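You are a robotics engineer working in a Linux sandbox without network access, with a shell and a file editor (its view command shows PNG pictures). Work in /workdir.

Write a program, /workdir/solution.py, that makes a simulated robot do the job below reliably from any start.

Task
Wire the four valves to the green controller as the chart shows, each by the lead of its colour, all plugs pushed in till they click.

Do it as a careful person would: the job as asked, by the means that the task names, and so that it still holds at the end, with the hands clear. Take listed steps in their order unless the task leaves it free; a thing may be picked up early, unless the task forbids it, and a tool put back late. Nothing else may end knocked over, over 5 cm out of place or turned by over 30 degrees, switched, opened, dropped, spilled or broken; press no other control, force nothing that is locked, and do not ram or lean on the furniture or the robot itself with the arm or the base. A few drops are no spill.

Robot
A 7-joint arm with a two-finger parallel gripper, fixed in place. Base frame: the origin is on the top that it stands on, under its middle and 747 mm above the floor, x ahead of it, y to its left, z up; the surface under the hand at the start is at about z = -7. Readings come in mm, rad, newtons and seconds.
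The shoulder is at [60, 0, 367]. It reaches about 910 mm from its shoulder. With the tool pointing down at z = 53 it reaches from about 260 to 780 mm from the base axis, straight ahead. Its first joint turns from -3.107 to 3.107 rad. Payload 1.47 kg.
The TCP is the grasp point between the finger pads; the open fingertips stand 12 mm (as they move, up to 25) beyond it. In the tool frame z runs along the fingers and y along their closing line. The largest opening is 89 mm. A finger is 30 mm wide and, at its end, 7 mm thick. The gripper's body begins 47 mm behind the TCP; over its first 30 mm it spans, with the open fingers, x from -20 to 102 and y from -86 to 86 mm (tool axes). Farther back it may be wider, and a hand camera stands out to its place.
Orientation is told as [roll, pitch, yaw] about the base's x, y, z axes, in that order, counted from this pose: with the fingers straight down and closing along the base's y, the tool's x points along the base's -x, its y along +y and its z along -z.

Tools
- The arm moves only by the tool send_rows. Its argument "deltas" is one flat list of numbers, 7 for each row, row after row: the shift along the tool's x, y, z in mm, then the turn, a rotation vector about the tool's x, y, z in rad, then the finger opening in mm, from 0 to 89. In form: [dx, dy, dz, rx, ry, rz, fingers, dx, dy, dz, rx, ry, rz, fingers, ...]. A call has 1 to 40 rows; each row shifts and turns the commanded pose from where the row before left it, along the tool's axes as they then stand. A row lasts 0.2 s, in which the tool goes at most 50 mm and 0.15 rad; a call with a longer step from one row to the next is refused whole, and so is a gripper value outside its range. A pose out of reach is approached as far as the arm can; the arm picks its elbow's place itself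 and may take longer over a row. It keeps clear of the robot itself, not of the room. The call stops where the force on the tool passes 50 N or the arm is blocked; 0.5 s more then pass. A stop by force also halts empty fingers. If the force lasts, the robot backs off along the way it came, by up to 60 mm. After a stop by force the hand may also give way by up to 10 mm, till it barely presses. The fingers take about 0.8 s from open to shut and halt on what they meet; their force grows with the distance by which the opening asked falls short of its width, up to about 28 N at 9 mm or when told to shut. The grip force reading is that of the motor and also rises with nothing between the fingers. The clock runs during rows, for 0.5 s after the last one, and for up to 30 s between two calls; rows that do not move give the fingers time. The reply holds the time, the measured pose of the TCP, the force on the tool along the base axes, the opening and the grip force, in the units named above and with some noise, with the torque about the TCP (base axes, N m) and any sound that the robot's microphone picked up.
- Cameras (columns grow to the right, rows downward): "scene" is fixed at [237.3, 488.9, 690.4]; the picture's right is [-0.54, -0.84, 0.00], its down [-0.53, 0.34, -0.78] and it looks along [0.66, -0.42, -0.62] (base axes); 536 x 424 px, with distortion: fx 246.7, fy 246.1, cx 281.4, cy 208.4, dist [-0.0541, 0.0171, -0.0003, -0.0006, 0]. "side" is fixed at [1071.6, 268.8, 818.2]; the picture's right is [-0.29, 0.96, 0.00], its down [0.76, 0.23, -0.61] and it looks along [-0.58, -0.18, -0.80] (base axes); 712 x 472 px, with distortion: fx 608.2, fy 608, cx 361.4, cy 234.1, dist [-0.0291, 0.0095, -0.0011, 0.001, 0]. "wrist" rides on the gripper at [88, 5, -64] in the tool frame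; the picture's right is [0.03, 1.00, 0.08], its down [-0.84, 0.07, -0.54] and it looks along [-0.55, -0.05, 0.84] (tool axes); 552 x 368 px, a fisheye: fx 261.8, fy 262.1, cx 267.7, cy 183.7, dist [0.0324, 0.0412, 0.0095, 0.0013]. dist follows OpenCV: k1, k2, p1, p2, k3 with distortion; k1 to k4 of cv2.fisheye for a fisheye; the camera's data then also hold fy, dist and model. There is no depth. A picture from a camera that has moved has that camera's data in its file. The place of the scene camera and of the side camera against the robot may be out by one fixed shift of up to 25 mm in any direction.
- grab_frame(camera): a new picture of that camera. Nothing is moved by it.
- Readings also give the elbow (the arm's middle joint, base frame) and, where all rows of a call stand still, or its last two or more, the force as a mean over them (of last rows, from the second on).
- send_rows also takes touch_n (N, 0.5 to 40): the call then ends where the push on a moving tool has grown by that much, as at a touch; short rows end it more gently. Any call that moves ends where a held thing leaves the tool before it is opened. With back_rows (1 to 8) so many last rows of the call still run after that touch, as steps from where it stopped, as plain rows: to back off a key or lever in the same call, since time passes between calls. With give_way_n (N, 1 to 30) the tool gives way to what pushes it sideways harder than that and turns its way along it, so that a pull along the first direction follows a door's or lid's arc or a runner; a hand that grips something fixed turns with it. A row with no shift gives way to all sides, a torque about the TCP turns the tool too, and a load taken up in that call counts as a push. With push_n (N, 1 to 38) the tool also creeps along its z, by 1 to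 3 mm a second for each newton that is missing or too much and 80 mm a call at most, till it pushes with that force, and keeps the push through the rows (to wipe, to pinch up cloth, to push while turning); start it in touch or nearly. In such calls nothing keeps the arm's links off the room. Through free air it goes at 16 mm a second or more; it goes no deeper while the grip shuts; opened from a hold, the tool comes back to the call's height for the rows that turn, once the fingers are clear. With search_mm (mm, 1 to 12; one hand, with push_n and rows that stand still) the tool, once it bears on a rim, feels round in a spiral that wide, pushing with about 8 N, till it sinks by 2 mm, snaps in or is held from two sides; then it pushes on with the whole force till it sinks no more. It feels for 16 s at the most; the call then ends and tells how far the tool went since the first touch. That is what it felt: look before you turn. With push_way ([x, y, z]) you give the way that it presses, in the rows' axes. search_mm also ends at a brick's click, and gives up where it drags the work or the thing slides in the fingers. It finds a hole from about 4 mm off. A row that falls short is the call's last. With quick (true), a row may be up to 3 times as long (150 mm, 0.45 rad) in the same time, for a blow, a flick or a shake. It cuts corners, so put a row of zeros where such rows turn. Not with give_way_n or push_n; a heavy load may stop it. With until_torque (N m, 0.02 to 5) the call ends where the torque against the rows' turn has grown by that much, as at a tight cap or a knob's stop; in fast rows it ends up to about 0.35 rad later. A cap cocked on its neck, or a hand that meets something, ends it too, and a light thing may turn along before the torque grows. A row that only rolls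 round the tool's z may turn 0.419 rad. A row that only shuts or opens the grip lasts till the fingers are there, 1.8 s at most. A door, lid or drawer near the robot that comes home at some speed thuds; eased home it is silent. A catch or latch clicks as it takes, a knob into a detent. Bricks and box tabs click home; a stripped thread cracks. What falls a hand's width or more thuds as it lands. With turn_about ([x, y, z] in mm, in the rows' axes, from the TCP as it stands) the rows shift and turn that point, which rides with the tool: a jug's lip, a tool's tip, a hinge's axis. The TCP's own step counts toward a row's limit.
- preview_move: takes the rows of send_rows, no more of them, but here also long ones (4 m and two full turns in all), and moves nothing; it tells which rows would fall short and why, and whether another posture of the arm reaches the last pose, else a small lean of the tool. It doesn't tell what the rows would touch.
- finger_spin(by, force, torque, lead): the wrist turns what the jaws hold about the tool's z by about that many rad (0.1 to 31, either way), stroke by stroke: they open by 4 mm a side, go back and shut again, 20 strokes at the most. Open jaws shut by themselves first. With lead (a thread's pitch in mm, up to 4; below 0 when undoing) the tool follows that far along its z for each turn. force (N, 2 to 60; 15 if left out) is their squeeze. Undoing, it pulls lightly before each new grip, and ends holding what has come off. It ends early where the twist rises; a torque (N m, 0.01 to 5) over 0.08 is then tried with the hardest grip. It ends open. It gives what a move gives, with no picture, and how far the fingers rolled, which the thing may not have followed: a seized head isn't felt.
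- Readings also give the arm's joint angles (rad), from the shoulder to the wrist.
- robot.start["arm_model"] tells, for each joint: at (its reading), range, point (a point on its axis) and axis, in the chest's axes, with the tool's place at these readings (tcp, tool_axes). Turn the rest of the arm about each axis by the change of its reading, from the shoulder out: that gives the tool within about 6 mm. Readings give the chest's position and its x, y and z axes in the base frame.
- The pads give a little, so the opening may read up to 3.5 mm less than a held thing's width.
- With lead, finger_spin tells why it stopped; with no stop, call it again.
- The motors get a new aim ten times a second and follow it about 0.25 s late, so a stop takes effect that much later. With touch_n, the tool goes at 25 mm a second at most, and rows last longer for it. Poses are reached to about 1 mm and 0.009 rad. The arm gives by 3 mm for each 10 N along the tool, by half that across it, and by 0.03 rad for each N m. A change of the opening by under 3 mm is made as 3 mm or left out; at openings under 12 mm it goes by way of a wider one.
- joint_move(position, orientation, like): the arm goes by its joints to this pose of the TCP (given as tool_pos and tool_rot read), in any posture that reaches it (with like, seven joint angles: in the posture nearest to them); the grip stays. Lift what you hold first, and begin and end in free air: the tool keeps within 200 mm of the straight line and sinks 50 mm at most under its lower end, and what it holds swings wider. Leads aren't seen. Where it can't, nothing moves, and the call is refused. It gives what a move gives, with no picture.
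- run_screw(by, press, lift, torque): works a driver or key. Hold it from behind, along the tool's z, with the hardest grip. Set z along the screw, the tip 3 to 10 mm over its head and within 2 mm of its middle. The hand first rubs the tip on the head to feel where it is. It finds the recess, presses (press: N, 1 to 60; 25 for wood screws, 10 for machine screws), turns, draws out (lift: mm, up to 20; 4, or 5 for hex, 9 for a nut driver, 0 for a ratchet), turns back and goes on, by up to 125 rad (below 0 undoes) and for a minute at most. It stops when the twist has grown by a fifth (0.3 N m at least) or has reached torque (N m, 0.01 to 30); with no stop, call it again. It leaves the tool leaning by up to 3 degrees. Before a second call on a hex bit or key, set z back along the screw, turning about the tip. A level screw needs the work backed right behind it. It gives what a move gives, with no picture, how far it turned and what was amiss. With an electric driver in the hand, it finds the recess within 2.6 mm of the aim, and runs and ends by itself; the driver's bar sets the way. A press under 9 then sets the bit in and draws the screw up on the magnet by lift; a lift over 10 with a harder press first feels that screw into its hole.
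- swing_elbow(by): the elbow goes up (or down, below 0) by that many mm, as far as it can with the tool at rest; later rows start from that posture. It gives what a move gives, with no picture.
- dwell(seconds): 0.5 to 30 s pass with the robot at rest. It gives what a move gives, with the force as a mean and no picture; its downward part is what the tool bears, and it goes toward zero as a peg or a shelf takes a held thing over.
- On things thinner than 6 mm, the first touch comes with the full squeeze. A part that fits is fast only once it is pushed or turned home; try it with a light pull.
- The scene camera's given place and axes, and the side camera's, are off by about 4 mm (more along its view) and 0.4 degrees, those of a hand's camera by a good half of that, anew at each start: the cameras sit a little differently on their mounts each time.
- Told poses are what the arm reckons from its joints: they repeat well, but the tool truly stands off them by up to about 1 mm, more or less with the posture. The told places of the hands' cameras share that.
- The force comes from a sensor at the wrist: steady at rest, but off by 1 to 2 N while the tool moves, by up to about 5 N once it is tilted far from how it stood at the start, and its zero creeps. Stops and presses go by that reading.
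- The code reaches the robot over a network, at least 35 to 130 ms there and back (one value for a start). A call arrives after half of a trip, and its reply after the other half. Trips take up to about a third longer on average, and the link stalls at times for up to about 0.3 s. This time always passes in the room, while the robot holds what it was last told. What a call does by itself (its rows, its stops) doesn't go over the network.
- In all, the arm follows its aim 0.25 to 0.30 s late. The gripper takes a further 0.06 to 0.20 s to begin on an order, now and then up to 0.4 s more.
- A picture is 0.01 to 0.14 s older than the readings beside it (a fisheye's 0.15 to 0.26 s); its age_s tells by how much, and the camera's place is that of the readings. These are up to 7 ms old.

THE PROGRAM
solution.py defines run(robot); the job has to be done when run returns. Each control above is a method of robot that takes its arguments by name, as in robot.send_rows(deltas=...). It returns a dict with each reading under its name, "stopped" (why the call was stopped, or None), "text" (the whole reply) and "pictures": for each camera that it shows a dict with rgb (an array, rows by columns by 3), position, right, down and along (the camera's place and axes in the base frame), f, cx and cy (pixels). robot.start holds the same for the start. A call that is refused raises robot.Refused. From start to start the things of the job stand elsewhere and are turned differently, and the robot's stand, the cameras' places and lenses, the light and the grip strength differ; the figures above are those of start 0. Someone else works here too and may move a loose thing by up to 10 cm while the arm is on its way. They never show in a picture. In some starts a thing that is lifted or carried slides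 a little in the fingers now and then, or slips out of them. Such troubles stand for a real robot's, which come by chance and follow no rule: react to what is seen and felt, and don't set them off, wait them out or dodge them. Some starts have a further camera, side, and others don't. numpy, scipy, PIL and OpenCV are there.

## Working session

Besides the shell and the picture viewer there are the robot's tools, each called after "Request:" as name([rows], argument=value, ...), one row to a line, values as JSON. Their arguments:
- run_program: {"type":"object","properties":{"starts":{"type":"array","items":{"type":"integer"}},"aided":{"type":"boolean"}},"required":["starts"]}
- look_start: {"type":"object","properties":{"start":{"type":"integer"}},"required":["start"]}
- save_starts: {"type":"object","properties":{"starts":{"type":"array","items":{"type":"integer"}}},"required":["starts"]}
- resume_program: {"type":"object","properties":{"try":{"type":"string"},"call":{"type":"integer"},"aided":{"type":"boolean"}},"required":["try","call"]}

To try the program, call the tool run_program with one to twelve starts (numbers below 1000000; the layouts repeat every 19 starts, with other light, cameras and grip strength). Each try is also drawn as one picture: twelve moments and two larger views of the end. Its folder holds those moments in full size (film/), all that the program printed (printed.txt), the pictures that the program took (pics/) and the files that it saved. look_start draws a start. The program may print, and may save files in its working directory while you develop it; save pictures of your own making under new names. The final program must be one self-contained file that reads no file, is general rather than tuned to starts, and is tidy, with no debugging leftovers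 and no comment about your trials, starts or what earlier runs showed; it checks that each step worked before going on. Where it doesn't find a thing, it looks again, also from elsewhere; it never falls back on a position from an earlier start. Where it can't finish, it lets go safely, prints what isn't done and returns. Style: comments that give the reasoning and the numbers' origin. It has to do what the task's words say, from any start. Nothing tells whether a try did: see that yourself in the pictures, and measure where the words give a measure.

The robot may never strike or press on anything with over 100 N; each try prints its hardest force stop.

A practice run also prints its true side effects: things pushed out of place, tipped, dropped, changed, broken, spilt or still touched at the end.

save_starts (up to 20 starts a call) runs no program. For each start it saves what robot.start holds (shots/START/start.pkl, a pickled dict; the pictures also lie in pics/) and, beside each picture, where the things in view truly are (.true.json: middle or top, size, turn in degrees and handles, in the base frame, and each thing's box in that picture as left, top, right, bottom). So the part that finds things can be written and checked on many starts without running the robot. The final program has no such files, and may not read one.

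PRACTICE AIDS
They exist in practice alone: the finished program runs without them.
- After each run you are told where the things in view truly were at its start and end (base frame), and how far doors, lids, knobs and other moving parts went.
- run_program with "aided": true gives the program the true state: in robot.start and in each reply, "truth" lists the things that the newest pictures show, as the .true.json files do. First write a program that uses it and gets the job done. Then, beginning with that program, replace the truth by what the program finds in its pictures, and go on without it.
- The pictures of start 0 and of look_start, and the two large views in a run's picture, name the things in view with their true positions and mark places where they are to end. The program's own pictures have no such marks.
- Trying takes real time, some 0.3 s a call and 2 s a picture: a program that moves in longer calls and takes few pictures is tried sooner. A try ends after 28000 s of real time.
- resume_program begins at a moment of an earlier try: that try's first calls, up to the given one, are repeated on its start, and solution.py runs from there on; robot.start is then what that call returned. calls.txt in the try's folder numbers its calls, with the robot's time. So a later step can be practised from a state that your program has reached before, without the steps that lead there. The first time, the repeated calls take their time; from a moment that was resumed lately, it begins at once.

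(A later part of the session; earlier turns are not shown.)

```bash
cd /workdir && cat src/h_job.py
```

```text
# --------------------------------------------------------------------- job

SNAG = 5.0            # a carried lead pulls with under 1 N, and the reading strays by about 2
GRIP_HOLDS = 28.0     # at more, a plug slides between the pads
HARDEST_PUSH = 42.0   # push fits take up to about 35 N
RELEASED = 21.0       # an opening that frees a plug and still keeps off its neighbours
# How to feel for a socket: degrees to tip the plug and mm to go aside.  The pads centre a plug sideways, but
# the cord's weight may have tipped it between them, and 6 degrees move the pin's end by 3 mm.
PROBES = ((0, 0), (-6, 0), (6, 0), (-12, 0), (12, 0), (-3, 2.6), (-3, -2.6), (3, -2.6), (3, 2.6))
MOST_ROUNDS = 80      # of looking and acting; eight are the least
CHART_IN_PLACE = 20.0   # well inside the 50 mm allowed, and well over the 7 mm to which it is seen
PATIENCE = 24         # rounds without a click, after which the job is given up


def backed_off(seat, by=60.0):
    """Drawn back along the fingers, till a seated plug's cord is out from between them."""
    return seat.shifted(-by * seat.axes[:, 2])


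class Job:
    def __init__(self, robot):
        self.arm = Arm(robot)
        self.board = self.chart = self.chart_at_first = self.wiring = None
        self.table_heights = []   # as seen, and as felt at each grasp
        self.clicked = set()    # sockets whose plug has clicked and has been seen there since
        self.way_back = []      # poses that lead to where the held thing was taken
        self.way_out = []       # and those that lead up from there
        self.stalled = 0        # rounds since the last click
        self.tried = defaultdict(list)   # by colour, the places where a plug was to be laid in these rounds
        self.misses = dict.fromkeys(COLOURS, 0)   # grasps of its plug since that was last laid out
        self.caught = dict.fromkeys(COLOURS, 0)   # the end of the chart in which its cord has caught, if any
        self.freeings = 0       # tries at freeing one

    # ---- looking

    def over_board(self, along, outward, up, turn, lean):
        return Pose(self.board.point(along, outward, up), self.board.heading + deg(turn), deg(lean))

    @property
    def middle(self):
        """High over the leads: where each round begins."""
        return self.over_board(80, -150, 250, 0, 0)

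    def look_from(self, *where):
        pose = self.over_board(*where)
        while self.chart and pose.place[2] < 350 and grazes(self.chart, self.arm.pose, pose):
            pose = pose.shifted(10 * UP)
        while slack(pose) < 25:
            pose = pose.shifted(5 * unit((SHOULDER - pose.place) * FLAT))
        self.arm.feel(pose)   # a view from short of there serves as well
        return self.arm.look()

    def untwist(self, pose):
        """Elbow up and wrist straight: from there the hand can turn furthest both ways."""
        self.arm.swing(pose, [0.0, 0.0, 0.0, 2.0, 0.0, 1.2, -np.pi / 2])

    def measure_board(self):
        arm = self.arm
        arm.go(arm.pose.shifted((400 - arm.place[2]) * UP))
        for place in ([480.0, 120, 380], [480.0, 220, 380], [540.0, 40, 380], [420.0, 160, 320]):
            self.untwist(Pose(np.array(place), np.pi / 2, deg(8)))
            rough = find_socket_pattern(arm.look())
            if rough is None:
                continue
            self.board = Board(rough)
            # The hand turns and leans widely, which sets the camera's own error apart from the sockets' places.
            views = [self.look_from(*where) for where in (
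                (190, -55, 140, 0, 15), (0, -55, 140, 0, 15), (-160, -40, 140, 0, 12), (-150, 0, 160, 20, -25),
                (120, 0, 160, 20, -25), (160, -20, 160, 70, 20), (-40, 0, 160, -70, 5))]
            try:
                sockets, arm.mount_error = fit_sockets(views, rough)
            except Trouble as trouble:
                print(f"Looking again: {trouble}.")
                continue
            self.board = Board(sockets)
            self.table_heights = [self.board.origin[2]]
            return views
        raise Trouble("the valve board was not found")

    def chart_views(self):
        """Views towards the chart, which faces the board across the leads; each is taken only when it is asked for."""
        for along, outward in ((30, -150), (130, -170), (-70, -170), (30, -60)):
            yield self.look_from(along, outward, 250, 0, -50)

    def read_chart(self, board_views):
        for view in self.chart_views():
            self.chart = find_chart(view, self.board.origin[2])
            try:
                if self.chart:
                    return read_wiring(self.chart, view, self.board, board_views)
            except Trouble as trouble:
                print(f"Looking again: {trouble}.")
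        raise Trouble("the chart could not be read")

    def follow_chart(self):
        """The chart stands loose, so its place is checked before the hand goes near it."""
        self.arm.opening = OPEN
        self.arm.feel(self.middle)
        self.untwist(self.middle)
        for view in self.chart_views():
            chart = self.chart if self.chart.still_there(view) else find_chart(view, self.board.origin[2])
            if chart:
                self.chart = chart
                return

    def survey(self):
        self.keep_chart_in_place()
        views = [self.look_from(along, outward, 250, 0, 25)
                 for along, outward in ((-110, -150), (-170, -300), (220, -300), (130, -150))]
        self.arm.go(self.middle)
        scene = Scene(views, self.board, self.chart, np.median(self.table_heights))
        if any(len(scene.loose[colour]) < len(self.open_sockets(colour)) for colour in COLOURS):
            # A finger or a cord hides a plug.  With the hand turned towards either end they hide other places.
            views += [self.look_from(along, outward, 250, turn, 35) for along, outward, turn in (
                (-30, -200, 70), (-110, -290, 70), (170, -290, -70), (70, -200, -70))]
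            self.arm.go(self.middle)
            self.untwist(self.middle)
            scene = Scene(views, self.board, self.chart, np.median(self.table_heights))
        return scene

    def plugs_seen(self):
        """For each socket, how much of a plug of the right colour is seen to stand in it, from the labels' side."""
        self.arm.go(self.over_board(0, -60, 250, 0, 0))
        views = [self.look_from(along, 20, 210, 20, -30) for along in (-210, -140, -20, 110)]
        self.arm.go(self.over_board(0, -100, 280, 0, 0))
        shares = {}
        for colour, sockets in self.wiring.items():
            for index in sockets:
                body = self.board.sockets[index] + np.outer(np.arange(2.0, PLUG_LENGTH - 3), UP)[None]
                shares[index] = np.mean([view.sample(body, view.colours[colour]) > PLUG_COLOUR
                                         for view in views if view.shows(body).all()] or 0)
        return shares

    # ---- taking hold and letting go

    def reaches(self, grasp, *then):
        return self.arm.can_go(replace(self.arm.pose, heading=grasp.heading), *grasp.way_out[::-1], grasp.pose, *then)

    def approach(self, grasp):
        """Come down with shut fingers, so that no loop of cord gets between them, and look."""
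        _, hover, gate = grasp.way_out
        self.arm.opening = 0.0
        # Turned first, while the elbow is still ahead of the shoulder; else the first joint winds up to its limit.
        self.arm.go(replace(self.arm.pose, heading=gate.heading), gate)
        self.arm.go(hover, step=15)
        return self.arm.look()

    def close_on(self, scene, grasp):
        """Feel down to the table, come off it again, and shut."""
        arm = self.arm
        self.way_out = grasp.way_out
        arm.go(grasp.way_out[0], touch=SNAG)
        arm.fingers(grasp.opening)
        if not arm.feel(grasp.pose.shifted(5 * UP), grasp.pose.shifted(-3 * UP), touch=4, step=2):
            early = arm.place[2] - grasp.pose.place[2]
            if early > CORD_WIDTH + 1:
                raise Trouble("a finger landed on something")
            if abs(grasp.corner[2] + early - scene.table) < CORD_WIDTH - 1:   # any more is a cord under a finger
                self.table_heights.append(grasp.corner[2] + early)
        arm.nudge(0.8 * UP)
        self.way_back = [arm.pose.shifted(3 * UP)]
        arm.fingers(0)

    def carry(self, *poses):
        for pose in poses:
            self.arm.go(pose, touch=SNAG)
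            self.way_back.insert(0, pose)

    def let_go(self):
        """Lay down what is still held where it was taken, and lift the hand clear."""
        arm = self.arm
        if self.way_back and arm.width > 1:
            arm.feel(*self.way_back, touch=2 * SNAG)
        arm.fingers(max(arm.opening, arm.width + 6, 16))
        if self.way_out and np.linalg.norm((arm.place - self.way_out[0].place) * FLAT) < 10:
            arm.feel(*(pose for pose in self.way_out[:2] if pose.place[2] > arm.place[2]), touch=SNAG)
        self.way_back, self.way_out = [], []
        if arm.place[2] < 170:
            above = arm.pose.shifted(30 * UP)
            arm.feel(above, Pose(within_reach(arm.place, 200), above.heading, 0.0), touch=2 * SNAG)

    def take_plug(self, scene, plug, grasp):
        """Take the plug, and tell how it sits in the tool frame."""
        arm = self.arm
        view = self.approach(grasp)
        outline = outline_at(view, plug.colour, plug.middle)
        if outline is None:
            raise Trouble(f"the {plug.colour} plug is no longer where it was seen")
        middle = view.at_height(view.pixel(view.origin + outline.ray), plug.middle[2])
        normal, aside = np.cross(outline.ray, outline.way), np.cross(UP, plug.way)
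        way = unit(plug.way - (plug.way @ normal) / (aside @ normal) * aside)   # swung round into the outline's plane
        if np.linalg.norm(middle - plug.middle) > 8 or way @ plug.way < 0.96:
            raise Trouble(f"the {plug.colour} plug has moved")
        self.close_on(scene, scene.plug_grasp(Plug(plug.colour, middle, way), grasp.lean, grasp.opening, grasp.side))
        if abs(arm.width - 2 * scene.radius) > 1.5:
            raise Trouble(f"the fingers closed to {arm.width:.1f} mm, which is not just a plug")
        middle = middle + (np.median(self.table_heights) - scene.table) * UP
        return Plug(plug.colour, (middle - arm.place) @ arm.axes * [1, 0, 1], unit(way @ arm.axes * [1, 0, 1]))

    def take_cord(self, scene, hold, grasp):
        arm, colour, steps = self.arm, hold.plug.colour, np.arange(-4.0, 5)
        view = self.approach(grasp)
        if view.sample(grid(hold.place, EAST, NORTH, steps, steps), view.colours[colour]).max() < PLUG_COLOUR:
            raise Trouble(f"the {colour} cord is no longer where it was seen")
        self.close_on(scene, grasp)
        if not self.holds_one_cord():
            raise Trouble(f"the fingers closed to {arm.width:.1f} mm, which is not one cord")

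    def holds_one_cord(self):
        return 1 < self.arm.width < 1.4 * CORD_WIDTH

    def put_down(self, drop):
        self.arm.feel(drop.pose, touch=3)   # a plug that hangs close to the fingers meets the table before them
        self.way_back, self.way_out = [], drop.way_out
        self.let_go()

    def in_room(self, held):
        return Plug(held.colour, self.arm.place + self.arm.axes @ held.middle, self.arm.axes @ held.way)

    def as_seen(self, held, view):
        """The held plug, moved along itself to where the camera sees it."""
        arm, scale = self.arm, self.board.scale
        face = face_ahead(view, self.in_room(held), PLUG_WIDTH * scale / 2)
        if face is None or abs(face - PLUG_LENGTH * scale / 2) > 7 or arm.width < PLUG_WIDTH * scale - 2:
            raise Trouble(f"the {held.colour} plug has slipped in the fingers")
        return replace(held, middle=held.middle + (face - PLUG_LENGTH * scale / 2) * held.way)

    # ---- moving a plug to a better place

    def lay_ways(self, scene, holds, other_end, choosy):
        """Grasps on the cord, each with a way that lifts the plug, swings it over a free place and draws it out there."""
        for hold in holds:
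            grasps = list(scene.cord_grasps(hold, choosy))
            layings = scene.best_layings(hold, other_end, self.tried[hold.plug.colour]) if grasps else []
            hanging = min(hold.length, 160)   # lifted any higher, the cord would swing its other plug round
            lift = (20 + 0.7 * hanging) * UP
            for grasp in grasps:
                for laying in layings:
                    drop = Grasp(scene.setting_down(hold, laying.place), grasp.heading - grasp.skew + laying.turn,
                                 grasp.lean / 2, min(grasp.opening, 26.0))
                    poses = [grasp.pose.shifted(np.maximum(lift - (hold.place[2] - scene.table) * UP, 0)),
                             drop.pose.shifted(lift + 0.5 * hanging * unit(laying.plug.middle - laying.place)), drop.pose]
                    if scene.has_room(drop) and all(scene.clearance(pose, CORD_WIDTH) > 4
                                                    for pose in steps_through(poses, 20.0, 0.2)):
                        yield hold, laying, grasp, poses, drop
                        break

    def lay_out(self, scene, holds, other_end, choosy):
        for hold, laying, grasp, poses, drop in self.lay_ways(scene, holds, other_end, choosy):
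            if self.reaches(grasp, *poses):
                self.tried[hold.plug.colour].append(laying.plug.middle)
                self.take_cord(scene, hold, grasp)
                self.carry(*poses[:2], drop.pose.shifted(20 * UP))
                self.put_down(drop)
                return True
        return False

    # ---- plugging in

    def way_in(self, seat, index, higher=0.0):
        """Finished leads loop 150 mm out from the board and 130 high.  The way keeps outside them, then goes over
        them and comes in from the labels' side, so that none is pushed ahead and ends up under the plug."""
        socket, outward = self.board.sockets[index], self.board.outward
        beyond = seat.shifted((25 + higher / 3) * outward)
        return [Pose(within_reach(socket - 200 * outward, 225 + higher), seat.heading, 0.0),
                beyond.shifted((165 + higher - socket[2]) * UP), beyond.shifted(25 * UP), seat.shifted(25 * UP)]

    def way_to_socket(self, held, grasp, index):
        """The pose in which the held plug's face rests on the socket, and the way to above it."""
        arm, board = self.arm, self.board
        socket, gate = board.sockets[index], grasp.way_out[2]
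        face = held.middle + held.way * PLUG_LENGTH * board.scale / 2
        # A wrist that has rolled over to lean far out has to roll back as it rights itself; one that has not, must not.
        early = deg([35, 0] if arm.joints[4] > 1.5 else [0, 35])
        for turn, first in itertools.product(deg([0, 20, 35, 50, -20]), early):
            seat = Pose(socket, board.heading + turn, -np.arctan2(held.way[0], held.way[2]))
< truncated lines 277-306 >
            if outcome != "part way" or load > (GRIP_HOLDS if gripped else HARDEST_PUSH) or off[2] < -2:
                break
            arm.nudge(centring() - 1.5 * UP)
        for _ in range(5):
            if arm.force[2] - rest[2] > 4:
                arm.nudge(centring() + 0.35 * (arm.force[2] - rest[2]) * UP)
        return outcome

    def insert(self, index, seat):
        """Push the held plug in; True if it clicks.  The socket takes a pin that is up to 2 mm off, else feel around."""
        arm = self.arm
        between_pads = self.board.sockets[index] + 20 * UP
        for tip, aside in PROBES:
            goal = seat.tipped(deg(tip), between_pads).shifted(aside * seat.axes[:, 1])
            if goal.lean < deg(-60):   # the camera would near the table
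                continue
            above = goal.shifted((PIN_LENGTH + 6) * UP)
            arm.go(above, touch=SNAG)
            arm.feel(goal.shifted((PIN_LENGTH + 1) * UP), touch=2, step=2)
            outcome = self.press(goal.place, gripped=True)
            if outcome == "part way" and not self.pin_is_caught():
                raise Trouble("the plug has slid in the fingers beside its socket")
            if outcome != "on the rim":
                return outcome == "home"
            arm.go(above, step=5)
        raise Trouble("the pin does not go into the socket")

    def pin_is_caught(self):
        """A pin in its socket lets the hand follow a sideways shift by a fifth.  A loose one must not be let go here."""
        arm, places = self.arm, []
        aside = arm.axes[:, 1]
        for shift in (2.5, -5.0, 2.5):
            arm.nudge(shift * aside)
            places.append(arm.place @ aside)
        return places[0] - places[1] < 2.2

    def press_by_shoulder(self, index, heading):
        """With the fingertips on the plug's back, either side of its cord, the push does not hang on friction."""
        arm = self.arm
        goal = Pose(self.board.sockets[index] + (PLUG_LENGTH * self.board.scale + FINGER_REACH) * UP, heading, 0.0)
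        arm.go(goal.shifted((PIN_LENGTH + 2) * UP), touch=SNAG)
        arm.fingers(CORD_WIDTH + 2)
        outcome = self.press(goal.place, gripped=False)
        arm.nudge(2 * UP)
        arm.fingers(RELEASED)
        return outcome == "home"

    def finish_plug(self, index, seat, home):
        """Let go of a plug that stands in its socket, press it home if it is not, and draw the hand away."""
        arm = self.arm
        self.way_back = []
        arm.fingers(RELEASED)
        if home or any(self.press_by_shoulder(index, seat.heading) for _ in range(2)):
            self.clicked.add(index)
        arm.go(backed_off(seat), touch=SNAG)
        arm.go(Pose(within_reach(arm.place, 240), seat.heading, 0.0), step=15)
        if index not in self.clicked:
            raise Trouble("the plug did not click")

    def look_with_pin_clear(self, held, seat, index):
        """A view from over the socket.  If a loop has caught on the pin after all, go back and come in higher."""
        view, back = self.arm.look(), self.way_in(seat, index)[-2::-1]
        for higher in (50, 100):
            again = back + self.way_in(seat, index, higher)
            if cord_hides_pin(view, self.in_room(held)) and self.arm.can_go(*again):
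                self.arm.go(*again, touch=SNAG)
                view = self.arm.look()
        return view

    def plug_in(self, scene, plug, grasp, index):
        held = self.take_plug(scene, plug, grasp)
        self.carry(*grasp.way_out[:2])
        held = self.as_seen(held, self.arm.look())
        seat, way = self.way_to_socket(held, grasp, index)
        self.carry(*way)
        slid = self.as_seen(held, self.look_with_pin_clear(held, seat, index)).middle - held.middle
        seat = seat.shifted(-seat.axes @ slid)
        self.finish_plug(index, seat, self.insert(index, seat))

    def press_again(self, index):
        """Go back to a plug that stands in its socket but has not clicked."""
        seat = Pose(self.board.sockets[index] + PLUG_LENGTH * UP, self.board.heading + deg(20), deg(-33))
        seat = seat.shifted(-FINGER_REACH * seat.axes[:, 2])
        self.arm.opening = RELEASED
        self.arm.go(Pose(within_reach(backed_off(seat).place, 240), seat.heading, 0.0))
        self.arm.go(backed_off(seat), seat, touch=SNAG)
        self.finish_plug(index, seat, False)

    # ---- a cord that has caught in the chart

    def ease_out_of_fold(self, side):
        """A pull would only drag the chart along.  So one finger holds the chart's side while the other presses
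        the cord towards it, and a little rocking walks the cord to the fold's open end."""
        arm, chart = self.arm, self.chart
        span, skew = 48.0, deg(25)   # so turned, the outer finger reaches past the corner
        heading = untwisted(heading_of(chart.front)) + side * skew
        outward = level(heading + side * np.pi / 2)
        # The inner pad's rear edge bears on the foot.  The margins cover the error of the chart's place.
        edge = chart.on_foot(side) - side * (span - 8) * np.cos(skew) * chart.right - 11 * chart.front
        astride = Pose(edge * FLAT + FINGER_HALF * level(heading) + span / 2 * outward + (arm.place[2] + 0.4) * UP,
                       heading, 0.0)
        self.way_back = []
        arm.fingers(4 * CORD_WIDTH)   # the cord runs through the fingers
        arm.go(astride.shifted(28 * chart.front), touch=2 * SNAG)
        arm.fingers(span)
        arm.go(astride, step=2)
        arm.fingers(0)
        for rock in deg([-6, 6] * 15):
            if arm.width > CORD_WIDTH:
                arm.feel(replace(arm.pose, heading=heading + rock))
        if not self.holds_one_cord():
            raise Trouble("the cord has not come out of the chart's fold")
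        # Turned the other way, the inner finger eases the very corner off the cord.
        root = arm.place - FINGER_HALF * level(arm.pose.heading)
        arm.feel(*(Pose(root + FINGER_HALF * level(turned), turned, 0.0) for turned in heading - side * deg(range(10, 100, 5))))

    def try_freeing(self, scene, colour):
        side = self.caught[colour]
        for hold in scene.holds_at_chart(colour, side):
            for grasp in scene.cord_grasps(hold, choosy=False):
                if grasp.lean == 0 and level(grasp.heading) @ hold.way > 0 and self.reaches(grasp):
                    self.freeings += 1
                    self.take_cord(scene, hold, grasp)
                    self.ease_out_of_fold(side)
                    place = self.arm.place + 45 * self.chart.front + 25 * side * self.chart.right
                    drop = Grasp(place * FLAT + scene.table * UP, self.arm.pose.heading, 0.0, 4 * CORD_WIDTH)
                    self.arm.go(drop.pose.shifted(5 * UP), step=5)
                    self.put_down(drop)
                    return True
        return False

    def push_chart(self, part, by):
        """Push the foot back with the side of the shut fingers.  False if it is held fast: it slides at under 2 N."""
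        arm, front = self.arm, self.chart.front
        # The fingertips pass over cords, and the camera points along the foot, clear of both chart and valves.
        start = Pose(self.chart.on_foot(part) + 23 * front + (FINGER_REACH + 12) * UP, heading_of(front) - deg(90), 0.0)
        above = start.shifted(120 * UP + 20 * front)
        high = replace(start, place=within_reach(start.place + 60 * front, 310))
        if start.place[0] < 250 or self.board.distance(start.place) < 40 or not arm.can_go(high, above, start):
            return False
        arm.opening = 0.0
        arm.go(high, above)
        slid, rest = arm.feel(start, touch=SNAG), arm.force
        for _ in np.arange(FINGER_THICK, 30 + by, 3):   # by steps, since the first knock would pass for a touch
            if slid:
                arm.nudge(-3 * front)
                slid = np.linalg.norm(arm.force - rest) < SNAG
        arm.feel(arm.pose.shifted(15 * front), above, touch=SNAG)
        arm.feel(high)
        return slid

    def keep_chart_in_place(self):
        """If a caught cord has dragged the chart forward, push it back, each time at the end that stands out most."""
        self.follow_chart()
        first = self.chart_at_first
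        for _ in range(4 if any(self.caught.values()) else 0):
            out, part = max(((self.chart.on_foot(part) - first.on_foot(part)) @ first.front, part) for part in (-0.8, 0.8))
            if out < CHART_IN_PLACE:
                return
            slid = self.push_chart(part, min(out, 70))   # it turns as it goes
            self.follow_chart()
            if not slid:
                return

    # ---- the whole job

    def open_sockets(self, colour):
        return [index for index in self.wiring[colour] if index not in self.clicked]

    def pairs(self, scene, colour):
        """The lead's loose plugs, each with its socket; first the one that drags the other least."""
        board, sockets = self.board, self.open_sockets(colour)
        plugs = sorted(scene.loose[colour][:len(sockets)], key=lambda plug: plug.middle @ board.along)
        if len(plugs) < 2:
            return [(plug, min(sockets, key=lambda i: np.linalg.norm(board.sockets[i] - plug.middle))) for plug in plugs]
        spans = [np.linalg.norm(board.sockets[i] - other.middle) for i, other in zip(sockets, plugs[::-1])]
        return [(plugs[i], sockets[i]) for i in np.argsort(spans)]

    def ends(self, scene, colour):
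        """The lead's plugs, as far as they are seen loose or known to be seated."""
        return [plug for plug, _ in self.pairs(scene, colour)] + [
            Plug(colour, self.board.sockets[index] + PLUG_LENGTH / 2 * UP, -UP, seated=True)
            for index in self.wiring[colour] if index in self.clicked]

    def try_pressing(self, scene, colour):
        """A plug that is neither loose nor has clicked may stand in its socket."""
        if len(self.ends(scene, colour)) == 2 or self.misses[colour] >= 2:
            return False
        seen = self.plugs_seen()
        index = max(self.open_sockets(colour), key=seen.get)
        if seen[index] < 0.9:   # a plug that only lies there does not fill the place from all sides
            return False
        self.misses[colour] += 1
        self.press_again(index)
        return True

    def try_plugging(self, scene, pairs, choosy):
        for plug, index in pairs:
            if self.misses[plug.colour] >= 2:   # then it is laid anew first
                continue
            for grasp in filter(self.reaches, scene.plug_grasps(plug, choosy)):
                self.misses[plug.colour] += 1
                self.plug_in(scene, plug, grasp, index)
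                return True
        return False

    def try_laying(self, scene, pairs, choosy):
        for plug, _ in pairs:
            self.misses[plug.colour] = 0
            other_end = next((end for end in self.ends(scene, plug.colour) if end is not plug), None)
            if self.lay_out(scene, scene.holds_behind(plug, choosy), other_end, choosy):
                return True
        return False

    def try_drawing_out(self, scene, colour):
        """A plug that is hidden or shut in is drawn out by the cord, which is followed from its other end."""
        return any(self.lay_out(scene, scene.holds_beyond(end), end, False) for end in self.ends(scene, colour)[-1:])

    def act(self, scene, colours):
        """Do the best thing that can be done: for the first lead, if that is easy; else whatever gets a plug in."""
        self.caught.update({colour: scene.caught_side(colour, self.caught[colour]) for colour in colours})
        caught = [colour for colour in colours if self.caught[colour] and self.freeings < 6]
        if caught and self.stalled < PATIENCE / 3:   # such a lead waits till the others are out of the way
            colours = [colour for colour in colours if colour not in caught] or colours
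        if (colours[0] in caught and self.try_freeing(scene, colours[0])) or self.try_pressing(scene, colours[0]):
            return
        pairs = [self.pairs(scene, colour) for colour in colours]
        if self.stalled < 2 and (self.try_plugging(scene, pairs[0][:1 + self.stalled], choosy=True)
                                 or self.try_laying(scene, pairs[0][:1], choosy=True)):
            return
        if self.try_plugging(scene, itertools.chain(*pairs), choosy=False):
            return
        for colour, its_pairs in zip(colours, pairs):
            if self.try_laying(scene, its_pairs, choosy=False) or self.try_drawing_out(scene, colour):
                return
        raise Trouble("no lead can be taken as it lies")

    def wire(self):
        order, everything = [], set(range(len(self.board.sockets)))
        for _ in range(MOST_ROUNDS):
            before = set(self.clicked)
            try:
                scene = self.survey()
                # Finished leads loop out over the table, so the plugs that lie nearest to the board go first.
                order = order or sorted(COLOURS, key=lambda colour: min(
                    (self.board.distance(plug.middle) for plug in scene.loose[colour]), default=np.inf))
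                # A lead that gives trouble for four rounds waits for the next, which may be in its way.
                self.act(scene, np.roll(list(filter(self.open_sockets, order)), -(self.stalled // 4)).tolist())
            except Trouble as trouble:
                print(f"Looking again: {trouble}.")
                self.let_go()
            self.stalled += 1
            for index in self.clicked - before:
                order.sort(key=lambda colour: index not in self.wiring[colour])   # its other end comes next
                self.stalled = self.misses[order[0]] = 0
                self.tried.clear()
            if self.clicked == everything:
                self.clicked = {index for index, share in self.plugs_seen().items() if share > 0.3}   # cords hide parts
            if self.clicked == everything or self.stalled == PATIENCE:
                return

    def do(self):
        self.wiring = self.read_chart(self.measure_board())
        self.chart_at_first = self.chart
        self.wire()
        self.keep_chart_in_place()

    def report(self):
        left = [colour for colour in COLOURS if self.wiring is None or self.open_sockets(colour)]
        print(f"Not done: these leads are not plugged in at both ends: {', '.join(left)}." if left else
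              "All eight plugs have clicked and are seen in their sockets.")
        moved = np.linalg.norm(self.chart.foot - self.chart_at_first.foot) if self.wiring else 0
        if moved > 50:
            print(f"Not done: the chart stands {moved:.0f} mm from its place.")


def run(robot):
    job = Job(robot)
    try:
        job.do()
    except (Trouble, robot.Refused) as trouble:
        print(f"Stopping: {trouble}.")
        job.let_go()
    job.report()
```

```bash
cd /workdir && sed -n 272,310p src/h_job.py; cat src/b_arm.py
```

```text
        face = held.middle + held.way * PLUG_LENGTH * board.scale / 2
        # A wrist that has rolled over to lean far out has to roll back as it rights itself; one that has not, must not.
        early = deg([35, 0] if arm.joints[4] > 1.5 else [0, 35])
        for turn, first in itertools.product(deg([0, 20, 35, 50, -20]), early):
            seat = Pose(socket, board.heading + turn, -np.arctan2(held.way[0], held.way[2]))
            seat = seat.shifted(-seat.axes @ face)
            way = [Pose(gate.place - 40 * UP, gate.heading + first, grasp.lean / 3), *self.way_in(seat, index)]
            if arm.can_go(*way[:2]) and arm.can_go(*way, seat.shifted(-10 * UP), backed_off(seat, 70)):
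                return seat, way
        raise Trouble("no way to the socket was found")

    def press(self, goal, gripped):
        """Push straight down, step by step, and ease off again.  Tells how far the plug has come."""
        arm = self.arm
        rest, clicks, outcome = arm.force, arm.clicks, "part way"
        loads, heights = [], []

        def centring():
            """Under load the arm strays sideways.  A gripped plug tells that as a force, 1 N for each 0.15 mm."""
            return (0.15 * (arm.force - rest) if gripped else 0.8 * (goal - arm.place)) * FLAT

        for _ in range(30):
            load, off = arm.force[2] - rest[2], arm.place - goal
            loads.append(max([load, *loads]))
            heights.append(off[2])
            sunk = np.interp(4.0, loads, heights) - off[2]
            if arm.clicks > clicks:
                arm.nudge(-1.5 * UP)   # the click comes just before the bottom
                left = arm.place[2] - goal[2]
                # It sinks by 2.5 mm or more as it clicks, unless something lies under it.
                outcome = "home" if gripped or left < 0.8 or sunk + off[2] - left > 1.8 else "held up"
            elif gripped and load > 10 and sunk < min(0.14 * (load - 5), 2.5):
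                outcome = "on the rim"   # in a socket it sinks by about 0.25 mm for each newton
            elif not gripped and load > HARDEST_PUSH and off[2] < 0.8:
                outcome = "home"   # it had clicked unheard: before its click a plug stands 2 to 3 mm higher
            if outcome != "part way" or load > (GRIP_HOLDS if gripped else HARDEST_PUSH) or off[2] < -2:
                break
            arm.nudge(centring() - 1.5 * UP)
        for _ in range(5):
# --------------------------------------------------------------------- arm

ROW_MM, ROW_RAD, ROWS_A_CALL = 45.0, 0.13, 40   # just inside the limits of send_rows
OPEN = 89.0
SHOULDER = np.array([60.0, 0.0, 367.0])
WRIST_BACK, WRIST_ASIDE, ARM_LENGTH = 247.0, 76.0, 649.0   # from the TCP and from the shoulder, by the arm's model


def slack(pose):
    """How far the arm is from being straight.  An elbow that passes through straight does not come back by rows."""
    x, y, z = (pose.place - SHOULDER) @ pose.axes
    return ARM_LENGTH - np.hypot(np.hypot(x, y) - WRIST_ASIDE, z - WRIST_BACK)


class Arm:
    """Moves to poses given in the base frame, and keeps the newest readings."""

    def __init__(self, robot):
        self.robot = robot
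        self.mount_error = np.zeros(6)
        self.opening = OPEN
        self.clicks = 0
        self.pose = Pose(np.zeros(3), 0.0, 0.0)
        self._read(robot.start)

    def _read(self, reply, way=()):
        self.reply = reply
        self.place = np.array(reply["tool_pos"], float)
        self.axes = Rotation.from_euler("xyz", reply["tool_rot"]).as_matrix() @ FINGERS_DOWN
        self.force = np.array(reply.get("mean force", reply["ft_force"]), float)
        self.width = float(reply["gripper_width"])
        self.joints = np.array(reply["joint angles"], float)
        self.heard = " ".join(line for line in reply["text"].splitlines() if line.startswith("heard"))
        self.clicks += "snap" in self.heard or "click" in self.heard
        near = min(way, key=lambda pose: np.abs(pose.axes - self.axes).sum(), default=self.pose).heading
        heading = near + wrap(heading_of(np.cross(UP, self.axes[:, 1])) - near)
        self.pose = Pose(self.place, heading, np.arctan2(self.axes[2, 0], -self.axes[2, 2]))

    def _rows(self, way):
        rows, place, axes = [], self.place, self.axes
        askew = turn_of(self.pose.axes.T @ axes)   # any sideways tilt is taken out bit by bit
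        for pose in way:
            askew = askew * max(0.0, 1 - 0.015 / (np.linalg.norm(askew) + 1e-9))
            goal = pose.axes @ rotation(askew)
            rows.append([*(axes.T @ (pose.place - place)), *turn_of(axes.T @ goal), self.opening])
            place, axes = pose.place, goal
        return rows

    def _send(self, rows, way=(), touch=None):
        rows = rows + [[0.0] * 6 + [self.opening]] * 2   # the arm lags; two still rows also give a mean force
        options = {} if touch is None else {"touch_n": float(touch)}
        for first in range(0, len(rows), ROWS_A_CALL):
            deltas = np.ravel(rows[first:first + ROWS_A_CALL]).tolist()
            self._read(self.robot.send_rows(deltas=deltas, **options), way)
            if self.reply["stopped"]:
                return False
        return True

    def feel(self, *poses, touch=None, step=ROW_MM):
        """Go through these poses.  False where a touch or anything else stopped the tool."""
        if any(slack(pose) < 7 for pose in poses):
            raise Trouble("that is out of reach")
        way = steps_through([self.pose, *poses], step, ROW_RAD)
        return self._send(self._rows(way), way, touch)

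    def go(self, *poses, **how):
        if not self.feel(*poses, **how) or np.linalg.norm(self.place - poses[-1].place) > 10:
            raise Trouble(f"the hand did not get through ({self.reply['stopped']})")

    def nudge(self, shift):
        """Shift the commanded place, which under load is not the measured one."""
        self._send([[*(self.axes.T @ shift), 0.0, 0.0, 0.0, self.opening]])

    def fingers(self, opening):
        self.opening = min(float(opening), OPEN)
        self.nudge(np.zeros(3))

    def can_go(self, *poses):
        """The preview is asked in rows as fine as it takes: in long ones it may find a posture that the arm misses."""
        if min(map(slack, poses)) < 25:
            return False
        ways = (steps_through([self.pose, *poses], ROW_MM * times, ROW_RAD * times) for times in itertools.count(1))
        rows = self._rows(next(way for way in ways if len(way) <= ROWS_A_CALL))
        return "would fall short" not in self.robot.preview_move(deltas=np.ravel(rows).tolist())["text"]

    def swing(self, pose, like):
        """Go by the joints into the posture nearest to `like`."""
        angles = Rotation.from_matrix(pose.axes @ FINGERS_DOWN).as_euler("xyz")
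        try:
            self._read(self.robot.joint_move(position=pose.place.tolist(), orientation=angles.tolist(), like=like), [pose])
        except self.robot.Refused:
            self.go(pose)

    def look(self):
        self._read(self.robot.dwell(seconds=0.5))   # a picture is up to 0.26 s old, and the arm sways a little
        picture = self.robot.grab_frame(camera="wrist")["pictures"]["wrist"]
        return View(picture, self.place, self.axes).remount(self.mount_error)
```

```bash
cd /workdir && cat src/g_plan.py
```

```text
# ---------------------------------------------------------------- planning

# Boxes round the robot's foot, its stand and its first link.
STAND = np.array([[(-125, -125, -20), (125, 125, 60)], [(-200, -130, 60), (137, 215, 100)],
                  [(-10, -70, 100), (130, 70, 430)]])
CARRYING = 110.0   # a cord held up to this far from its plug carries it; from further back it drags it
FINGER_REACH, FINGER_HALF, FINGER_THICK = 25.0, 15.0, 7.0   # of nearly shut fingers, from the TCP


def hand_balls(pose, opening):
    """Middles and radii of balls that fill the hand and wrist, as measured in pictures of the robot."""
    pad = opening / 2
    side = [(x, pad + 3.5, z, 4) for x in (-11.5, 0, 11.5) for z in (21.5, 12, 0, -12)]
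    side += [(x, pad + y, z, r) for x in (-7, 7) for y, z, r in ((8, -5, 6), (11, -21, 9), (26, -36, 10), (38, -46, 12))]
    side += [(0, 32, -64, 22)]
    balls = side + [(x, -y, z, r) for x, y, z, r in side]
    balls += [(0, 0, -62, 22), (0, 0, -100, 42), (0, 0, -140, 42), (0, 0, -190, 48), (-38, 0, -118, 26),
              (55, 0, -90, 20), (95, 0, -78, 32), (0, 0, -WRIST_BACK, 60)]
    # The arm picks its own posture.  Only while the fingers point away from the robot may the wrist hang low.
    away = pose.axes[:, 2] @ ((pose.place - SHOULDER) * FLAT) > 0
    balls += [(WRIST_ASIDE * np.cos(a), WRIST_ASIDE * np.sin(a), -WRIST_BACK, 50)
              for a in deg(np.arange(-180, 180, 45) if away else np.arange(-90, 91, 45))]
    balls = np.array(balls)
    return pose.place + balls[:, :3] @ pose.axes.T, balls[:, 3]


def grazes(chart, pose, goal):
    """Whether the open hand would come near the chart on its way."""
    balls = (hand_balls(step, OPEN) for step in pose.steps_to(goal, 40.0, 0.4))
    return any(np.min(chart.distance(middles) - radii) < 15 for middles, radii in balls)


def within_reach(place, z):
    """The nearest place at this height that the upright hand reaches with ease (its limits are 200 and 720 mm)."""
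    out = (place - SHOULDER) * FLAT
    x, y, _ = SHOULDER + unit(out) * np.clip(np.linalg.norm(out), 290, 620)
    return np.array([max(x, 330.0), y, z])   # with the hand further back, the elbow swings out to the wall behind


def untwisted(heading):
    """This heading, counted the short way round from the board.  A plug that keeps to that leaves its cord untwisted."""
    return np.pi / 2 + wrap(heading - np.pi / 2)


@dataclass
class Grasp:
    corner: np.ndarray   # where the fingers' lowest edge comes
    heading: float
    lean: float
    opening: float
    side: int = 0        # along the closing line, from where the hand comes and to where it leaves
    clear: float = 18.0  # the height at which it does so: just over a lying plug
    skew: float = 0.0    # by how much the fingers turn a cord as they shut

    @property
    def pose(self):
        pose = Pose(self.corner, self.heading, self.lean)
        return pose.shifted(-pose.axes @ [-FINGER_HALF * np.sign(self.lean), 0, FINGER_REACH])

    @property
    def way_out(self):
        """Just clear; aside, so that the camera sees past the fingers; upright above all cords."""
        pose = self.pose
        gate = within_reach(pose.place - 130 * np.sin(self.lean) * level(self.heading), max(pose.place[2] + 60, 190))
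        return [pose.shifted(self.clear * UP), pose.shifted(55 * UP + 40 * self.side * pose.axes[:, 1]),
                Pose(gate, self.heading, 0.0)]


@dataclass
class Hold:
    """A place on a cord by which a plug can be moved."""
    place: np.ndarray
    way: np.ndarray   # of the cord there, towards the plug
    length: float     # of the cord from there to the plug
    plug: Plug


@dataclass
class Laying:
    """Where to put a hold down, by how much to turn it, and how the plug should then lie."""
    place: np.ndarray
    turn: float
    plug: Plug


class Scene:
    """What one round of views shows of the leads, and the grasps that this allows."""

    def __init__(self, views, board, chart, table):
        self.board, self.chart, self.table = board, chart, table
        self.radius = PLUG_WIDTH * board.scale / 2
        self.loose, self.cords = {}, {}
        for view in views:
            chart.blank_out(view)
        for colour in COLOURS:
            cord = trace_cord(views, colour, table)
            self.cords[colour] = cord[board.distance(cord) > 4] if colour == "green" else cord   # the board is partly green
            self.loose[colour] = [self._settled(plug) for plug in find_plugs(views, colour, board) if self._is_loose(plug)][:2]

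    def _is_loose(self, plug):
        """Not in a socket; and, anywhere but on the bare table, told from other coloured things by its cord."""
        if np.linalg.norm(self.board.sockets + PLUG_LENGTH / 2 * UP - plug.middle, axis=1).min() < 20:
            return False
        if self.board.distance(plug.middle) > 2 and plug.middle[2] < self.table + PLUG_WIDTH:
            return True
        cord_start = plug.middle - (PLUG_LENGTH + BOOT_LENGTH) * plug.way
        return np.sum(np.linalg.norm(self.cords[plug.colour] - cord_start, axis=1) < 12) > 5

    def _settled(self, plug):
        """Height is seen to 4 mm and pitch to 0.06 rad.  Within that, a plug lies flat, or has one end on the table."""
        way = plug.way if abs(plug.way[2]) > 0.06 else unit(plug.way * FLAT)
        raised = plug.middle[2] - self.table - self.radius * np.hypot(*way[:2]) - PLUG_LENGTH / 2 * abs(way[2])
        return Plug(plug.colour, plug.middle - (raised if raised < 4 else 1) * UP, way)

    def caught_side(self, colour, before):
        """At which end (-1 or 1) a cord runs into the fold at the chart's foot and comes out at its side; else 0.
        One that was caught there before counts as caught for as long as it touches the foot."""
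        chart, cord = self.chart, self.cords[colour]
        for side in (-1, 1):
            off = cord[cord[:, 2] < self.table + 5 * CORD_WIDTH] - chart.on_foot(side)
            out, ahead = side * off @ chart.right, off @ chart.front
            goes_in, comes_out, goes_round = (points.sum() > 10 for points in (   # fewer are stray ones
                (np.abs(out + 22) < 28) & (np.abs(ahead) < 15),
                (np.abs(out - 25) < 25) & (np.abs(ahead + 40) < 28),
                (np.abs(out + 10) < 5) & (np.abs(ahead) < 20)))
            if goes_in and (side == before or comes_out and not goes_round):
                return side
        return 0

    def others(self, colour):
        """Points on the other leads, and up to 3 mm beside their plugs: a finger that grazes one may wedge on it."""
        points = [self.cords[other] for other in COLOURS if other != colour]
        points += [grid(plug.middle, plug.way, np.cross(UP, plug.way), np.arange(-18.0, 19, 3),
                        np.arange(-10.0, 11, 2.5)).reshape(-1, 3)
                   for other in COLOURS if other != colour for plug in self.loose[other]]
        return np.vstack(points)

    def clearance(self, pose, opening):
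        """The hand's distance from all that is hard."""
        middles, radii = hand_balls(pose, opening)
        plugs = [(socket - 10, socket + [10, 10, 50]) for socket in self.board.sockets]
        return np.min(np.min([self.board.distance(middles), box_distance(middles, [*STAND, *plugs]),
                              self.chart.distance(middles) - 8], axis=0) - radii)   # the chart is known to 7 mm

    def has_room(self, grasp):
        return (self.clearance(grasp.pose, grasp.opening) > 2 and
                all(self.clearance(pose, PLUG_WIDTH) > 4 for pose in steps_through(grasp.way_out, 20.0, 0.2)))

    def brushes_loop(self, grasp, colour):
        """Whether the hand would meet a finished lead: these stand out from the board in loops, well off the table."""
        points = self.others(colour)
        loops = cKDTree(points[points[:, 2] > self.table + 25])
        balls = (hand_balls(pose, PLUG_WIDTH) for pose in steps_through([grasp.pose, *grasp.way_out], 20.0, 0.2))
        return any(loops.query_ball_point(middles, radii, return_length=True).max() > 5 for middles, radii in balls)

    def jaws_clear(self, grasp, colour):
        """Whether the fingers would neither land on nor close over another lead, or another part of this one."""
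        pose, own = grasp.pose, self.cords[colour]
        own = own[np.abs((own - pose.place) @ pose.axes[:, 1]) > self.radius]
        points = np.vstack([self.others(colour), own]) - pose.place
        local = (points - np.arange(0.0, 19, 6)[:, None, None] * UP) @ pose.axes
        reach = np.array([FINGER_HALF, grasp.opening / 2 + FINGER_THICK, FINGER_REACH]) + CORD_WIDTH / 2
        return (np.all(np.abs(local) < reach, axis=2) & (local[..., 2] > -10)).any(0).sum() < 3

    def usable(self, grasps, colour, choosy):
        for grasp in grasps:
            away = -1 if grasp.pose.axes[:, 1] @ self.board.outward > 0 else 1
            sides = (replace(grasp, side=side) for side in (away, -away) if self.jaws_clear(grasp, colour))
            yield from itertools.islice((g for g in sides if self.has_room(g)
                                         and not (choosy and self.brushes_loop(g, colour))), 1)

    def plug_grasp(self, plug, lean, opening, side=0):
        """The fingers' leading corner stays 2.5 mm behind the plug's face, or it would land on the socket first."""
        slant = np.pi / 2 - lean + np.arcsin(plug.way[2])
        back = 2 * FINGER_HALF * np.sin(slant) + 2.5 - PLUG_LENGTH * self.board.scale / 2
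        return Grasp(plug.middle - back * plug.way - self.radius * UP, untwisted(heading_of(plug.way)), lean, opening, side)

    def plug_grasps(self, plug, choosy):
        """Grasps from which the plug can go straight into a socket.  At over 57 degrees the wrist nears the table."""
        pitch = np.arcsin(plug.way[2])
        leans = deg([57, 50, 43]) + min(pitch, 0) if -0.6 < pitch < 0.25 else []
        return self.usable((self.plug_grasp(plug, lean, 2 * self.radius + play) for lean in leans for play in (12, 7)),
                           plug.colour, choosy)

    def follow_cord(self, colour, place, way):
        """Step along a cord: the places on it, each with the way onward and the length up to there."""
        cord, length = self.cords[colour], 0.0
        while length < LEAD_LENGTH:
            far = np.linalg.norm(cord - place, axis=1)
            onward = (far > 10) & (far < 60) & ((cord - place) @ way > 0.4 * far)   # also across a gap
            if not onward.any():
                return
            nearest = cord[onward][far[onward].argmin()]
            further = np.median(cord[onward & (np.linalg.norm(cord - nearest, axis=1) < 9)], axis=0)
            length += np.linalg.norm(further - place)
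            place, way = further, unit(further - place)
            yield place, way, length

    def holds_behind(self, plug, choosy):
        """Holds on the cord behind a plug, the nearest first."""
        boot = PLUG_LENGTH / 2 + BOOT_LENGTH
        return [Hold(place, -way, boot + length, plug)
                for place, way, length in self.follow_cord(plug.colour, plug.middle - boot * plug.way, -plug.way)
                if FINGER_HALF < length < (CARRYING if choosy else 300) - boot]

    def holds_beyond(self, end):
        """Holds for the lead's other plug, which is taken to lie where the cord is last seen."""
        cord, bend = self.cords[end.colour], end.middle - 40 * end.way
        if len(cord) == 0:
            return []
        # The arch over a seated plug is seldom traced, so the cord is picked up beyond it.
        way = -self.board.outward if end.seated else -end.way
        first = cord[np.linalg.norm(cord - bend - 50 * way, axis=1).argmin()]
        before = 40 + np.linalg.norm(first - bend)
        steps = list(self.follow_cord(end.colour, first, unit(first - bend)))
        return [Hold(place, way, LEAD_LENGTH - before - length, Plug(end.colour, *steps[-1][:2]))
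                for place, way, length in steps[:-2][::-1] if before + length > 180]

    def holds_at_chart(self, colour, side):
        """Holds on a caught cord in front of the chart, the nearest first."""
        inward = unit(self.chart.front - side * self.chart.right)
        return [Hold(place, way, length, Plug(colour, place, way))
                for place, way, length in self.follow_cord(colour, self.chart.on_foot(0.9 * side), inward) if length < 150]

    def cord_grasps(self, hold, choosy):
        """Grasps across the cord, with the camera at either side.  Leaning ones reach further, skew ones round things."""
        corner = hold.place * FLAT + max(hold.place[2] - 12, self.table) * UP
        hands = [(0, 0, 0), (180, 0, 0), (0, 25, 0), (180, -25, 0), (0, 50, 0)]
        if not choosy:
            hands += [(0, lean, skew) for lean in (25, 40) for skew in (-35, 35)]
        # A cord in the air is less well known, and it climbs across the fingers' width.
        opening, clear = (26.0, 45.0) if hold.place[2] > self.table + 15 else (16.0, 22.0)
        grasps = (Grasp(corner, untwisted(heading_of(hold.way) + turn) + skew, lean,
                        opening + 2 * FINGER_HALF * abs(np.tan(skew)), clear=clear, skew=skew)
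                  for turn, lean, skew in deg(hands) if abs(hold.way[2]) < 0.8)
        return self.usable(grasps, hold.plug.colour, choosy)

    def setting_down(self, hold, place):
        """Where the fingertips let go of a cord: on the table, but above any plug that they might land on."""
        plugs = [plug for plugs in self.loose.values() for plug in plugs if plug is not hold.plug]
        return place + (PLUG_WIDTH + 3) * UP * any(np.linalg.norm(plug.middle - place) < 70 for plug in plugs)

    def layings(self, hold):
        """What can be done with a hold, for places all over the table between the board and the chart."""
        plug, out = hold.plug, (hold.plug.middle - hold.place) * FLAT
        for along, outward in itertools.product(range(-230, 280, 40), range(-140, -340, -20)):
            place = self.board.point(along, outward, 0) * FLAT + self.table * UP
            if hold.length > CARRYING:   # the plug trails behind
                way = unit((plug.middle - place) * FLAT)
                middle = place + np.linalg.norm(out) * way + self.radius * UP
                if (plug.middle - middle) @ way > 50:
                    yield Laying(place, wrap(heading_of(way) - heading_of(hold.way)), Plug(plug.colour, middle, way))
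            elif abs(along) > 100:   # the short piece of cord keeps its bends; the plug is to point along the board
                way = np.sign(along) * self.board.along
                turn = untwisted(heading_of(way)) - untwisted(heading_of(plug.way))
                yield Laying(place - rotation(turn * UP) @ out, turn, Plug(plug.colour, place + self.radius * UP, way))

    def best_layings(self, hold, other_end, tried):
        """Those that leave the most room round the plug for the least moving, with the lead neither taut nor coiled."""
        others, rated = cKDTree(self.others(hold.plug.colour) * FLAT), []
        for laying in self.layings(hold):
            plug = laying.plug
            grasp = self.plug_grasp(plug, deg(50), 26.0)
            room = self.clearance(grasp.pose, grasp.opening)
            if (room < 5 and hold.length <= CARRYING) or pulls_taut(hold, laying.place, other_end):
                continue
            free = others.query(plug.middle * FLAT - np.outer([0, 20, 40], plug.way))[0].min()
            span = np.linalg.norm(plug.middle - other_end.middle) if other_end and not other_end.seated else np.inf
            # All is reckoned in mm of moving.
            cost = (np.linalg.norm(plug.middle - hold.plug.middle) + 100 * abs(laying.turn) + 3 * max(0, 300 - span)
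                    + 200 * self.brushes_loop(grasp, plug.colour) - 10 * min(free, 35) - 6 * min(room, 40)
                    + 1.5 * sum(max(0, 160 - np.linalg.norm(plug.middle - place)) for place in tried))
            rated.append((cost, laying))
        return [laying for _, laying in sorted(rated, key=lambda entry: entry[0])[:12]]


def pulls_taut(hold, place, other_end):
    """Whether the cord would tug at its seated end, from which it rises straight for 40 mm.  60 mm are kept to spare."""
    return (other_end is not None and other_end.seated
            and np.linalg.norm(place - other_end.middle - 40 * UP) > LEAD_LENGTH - hold.length - 60)
```

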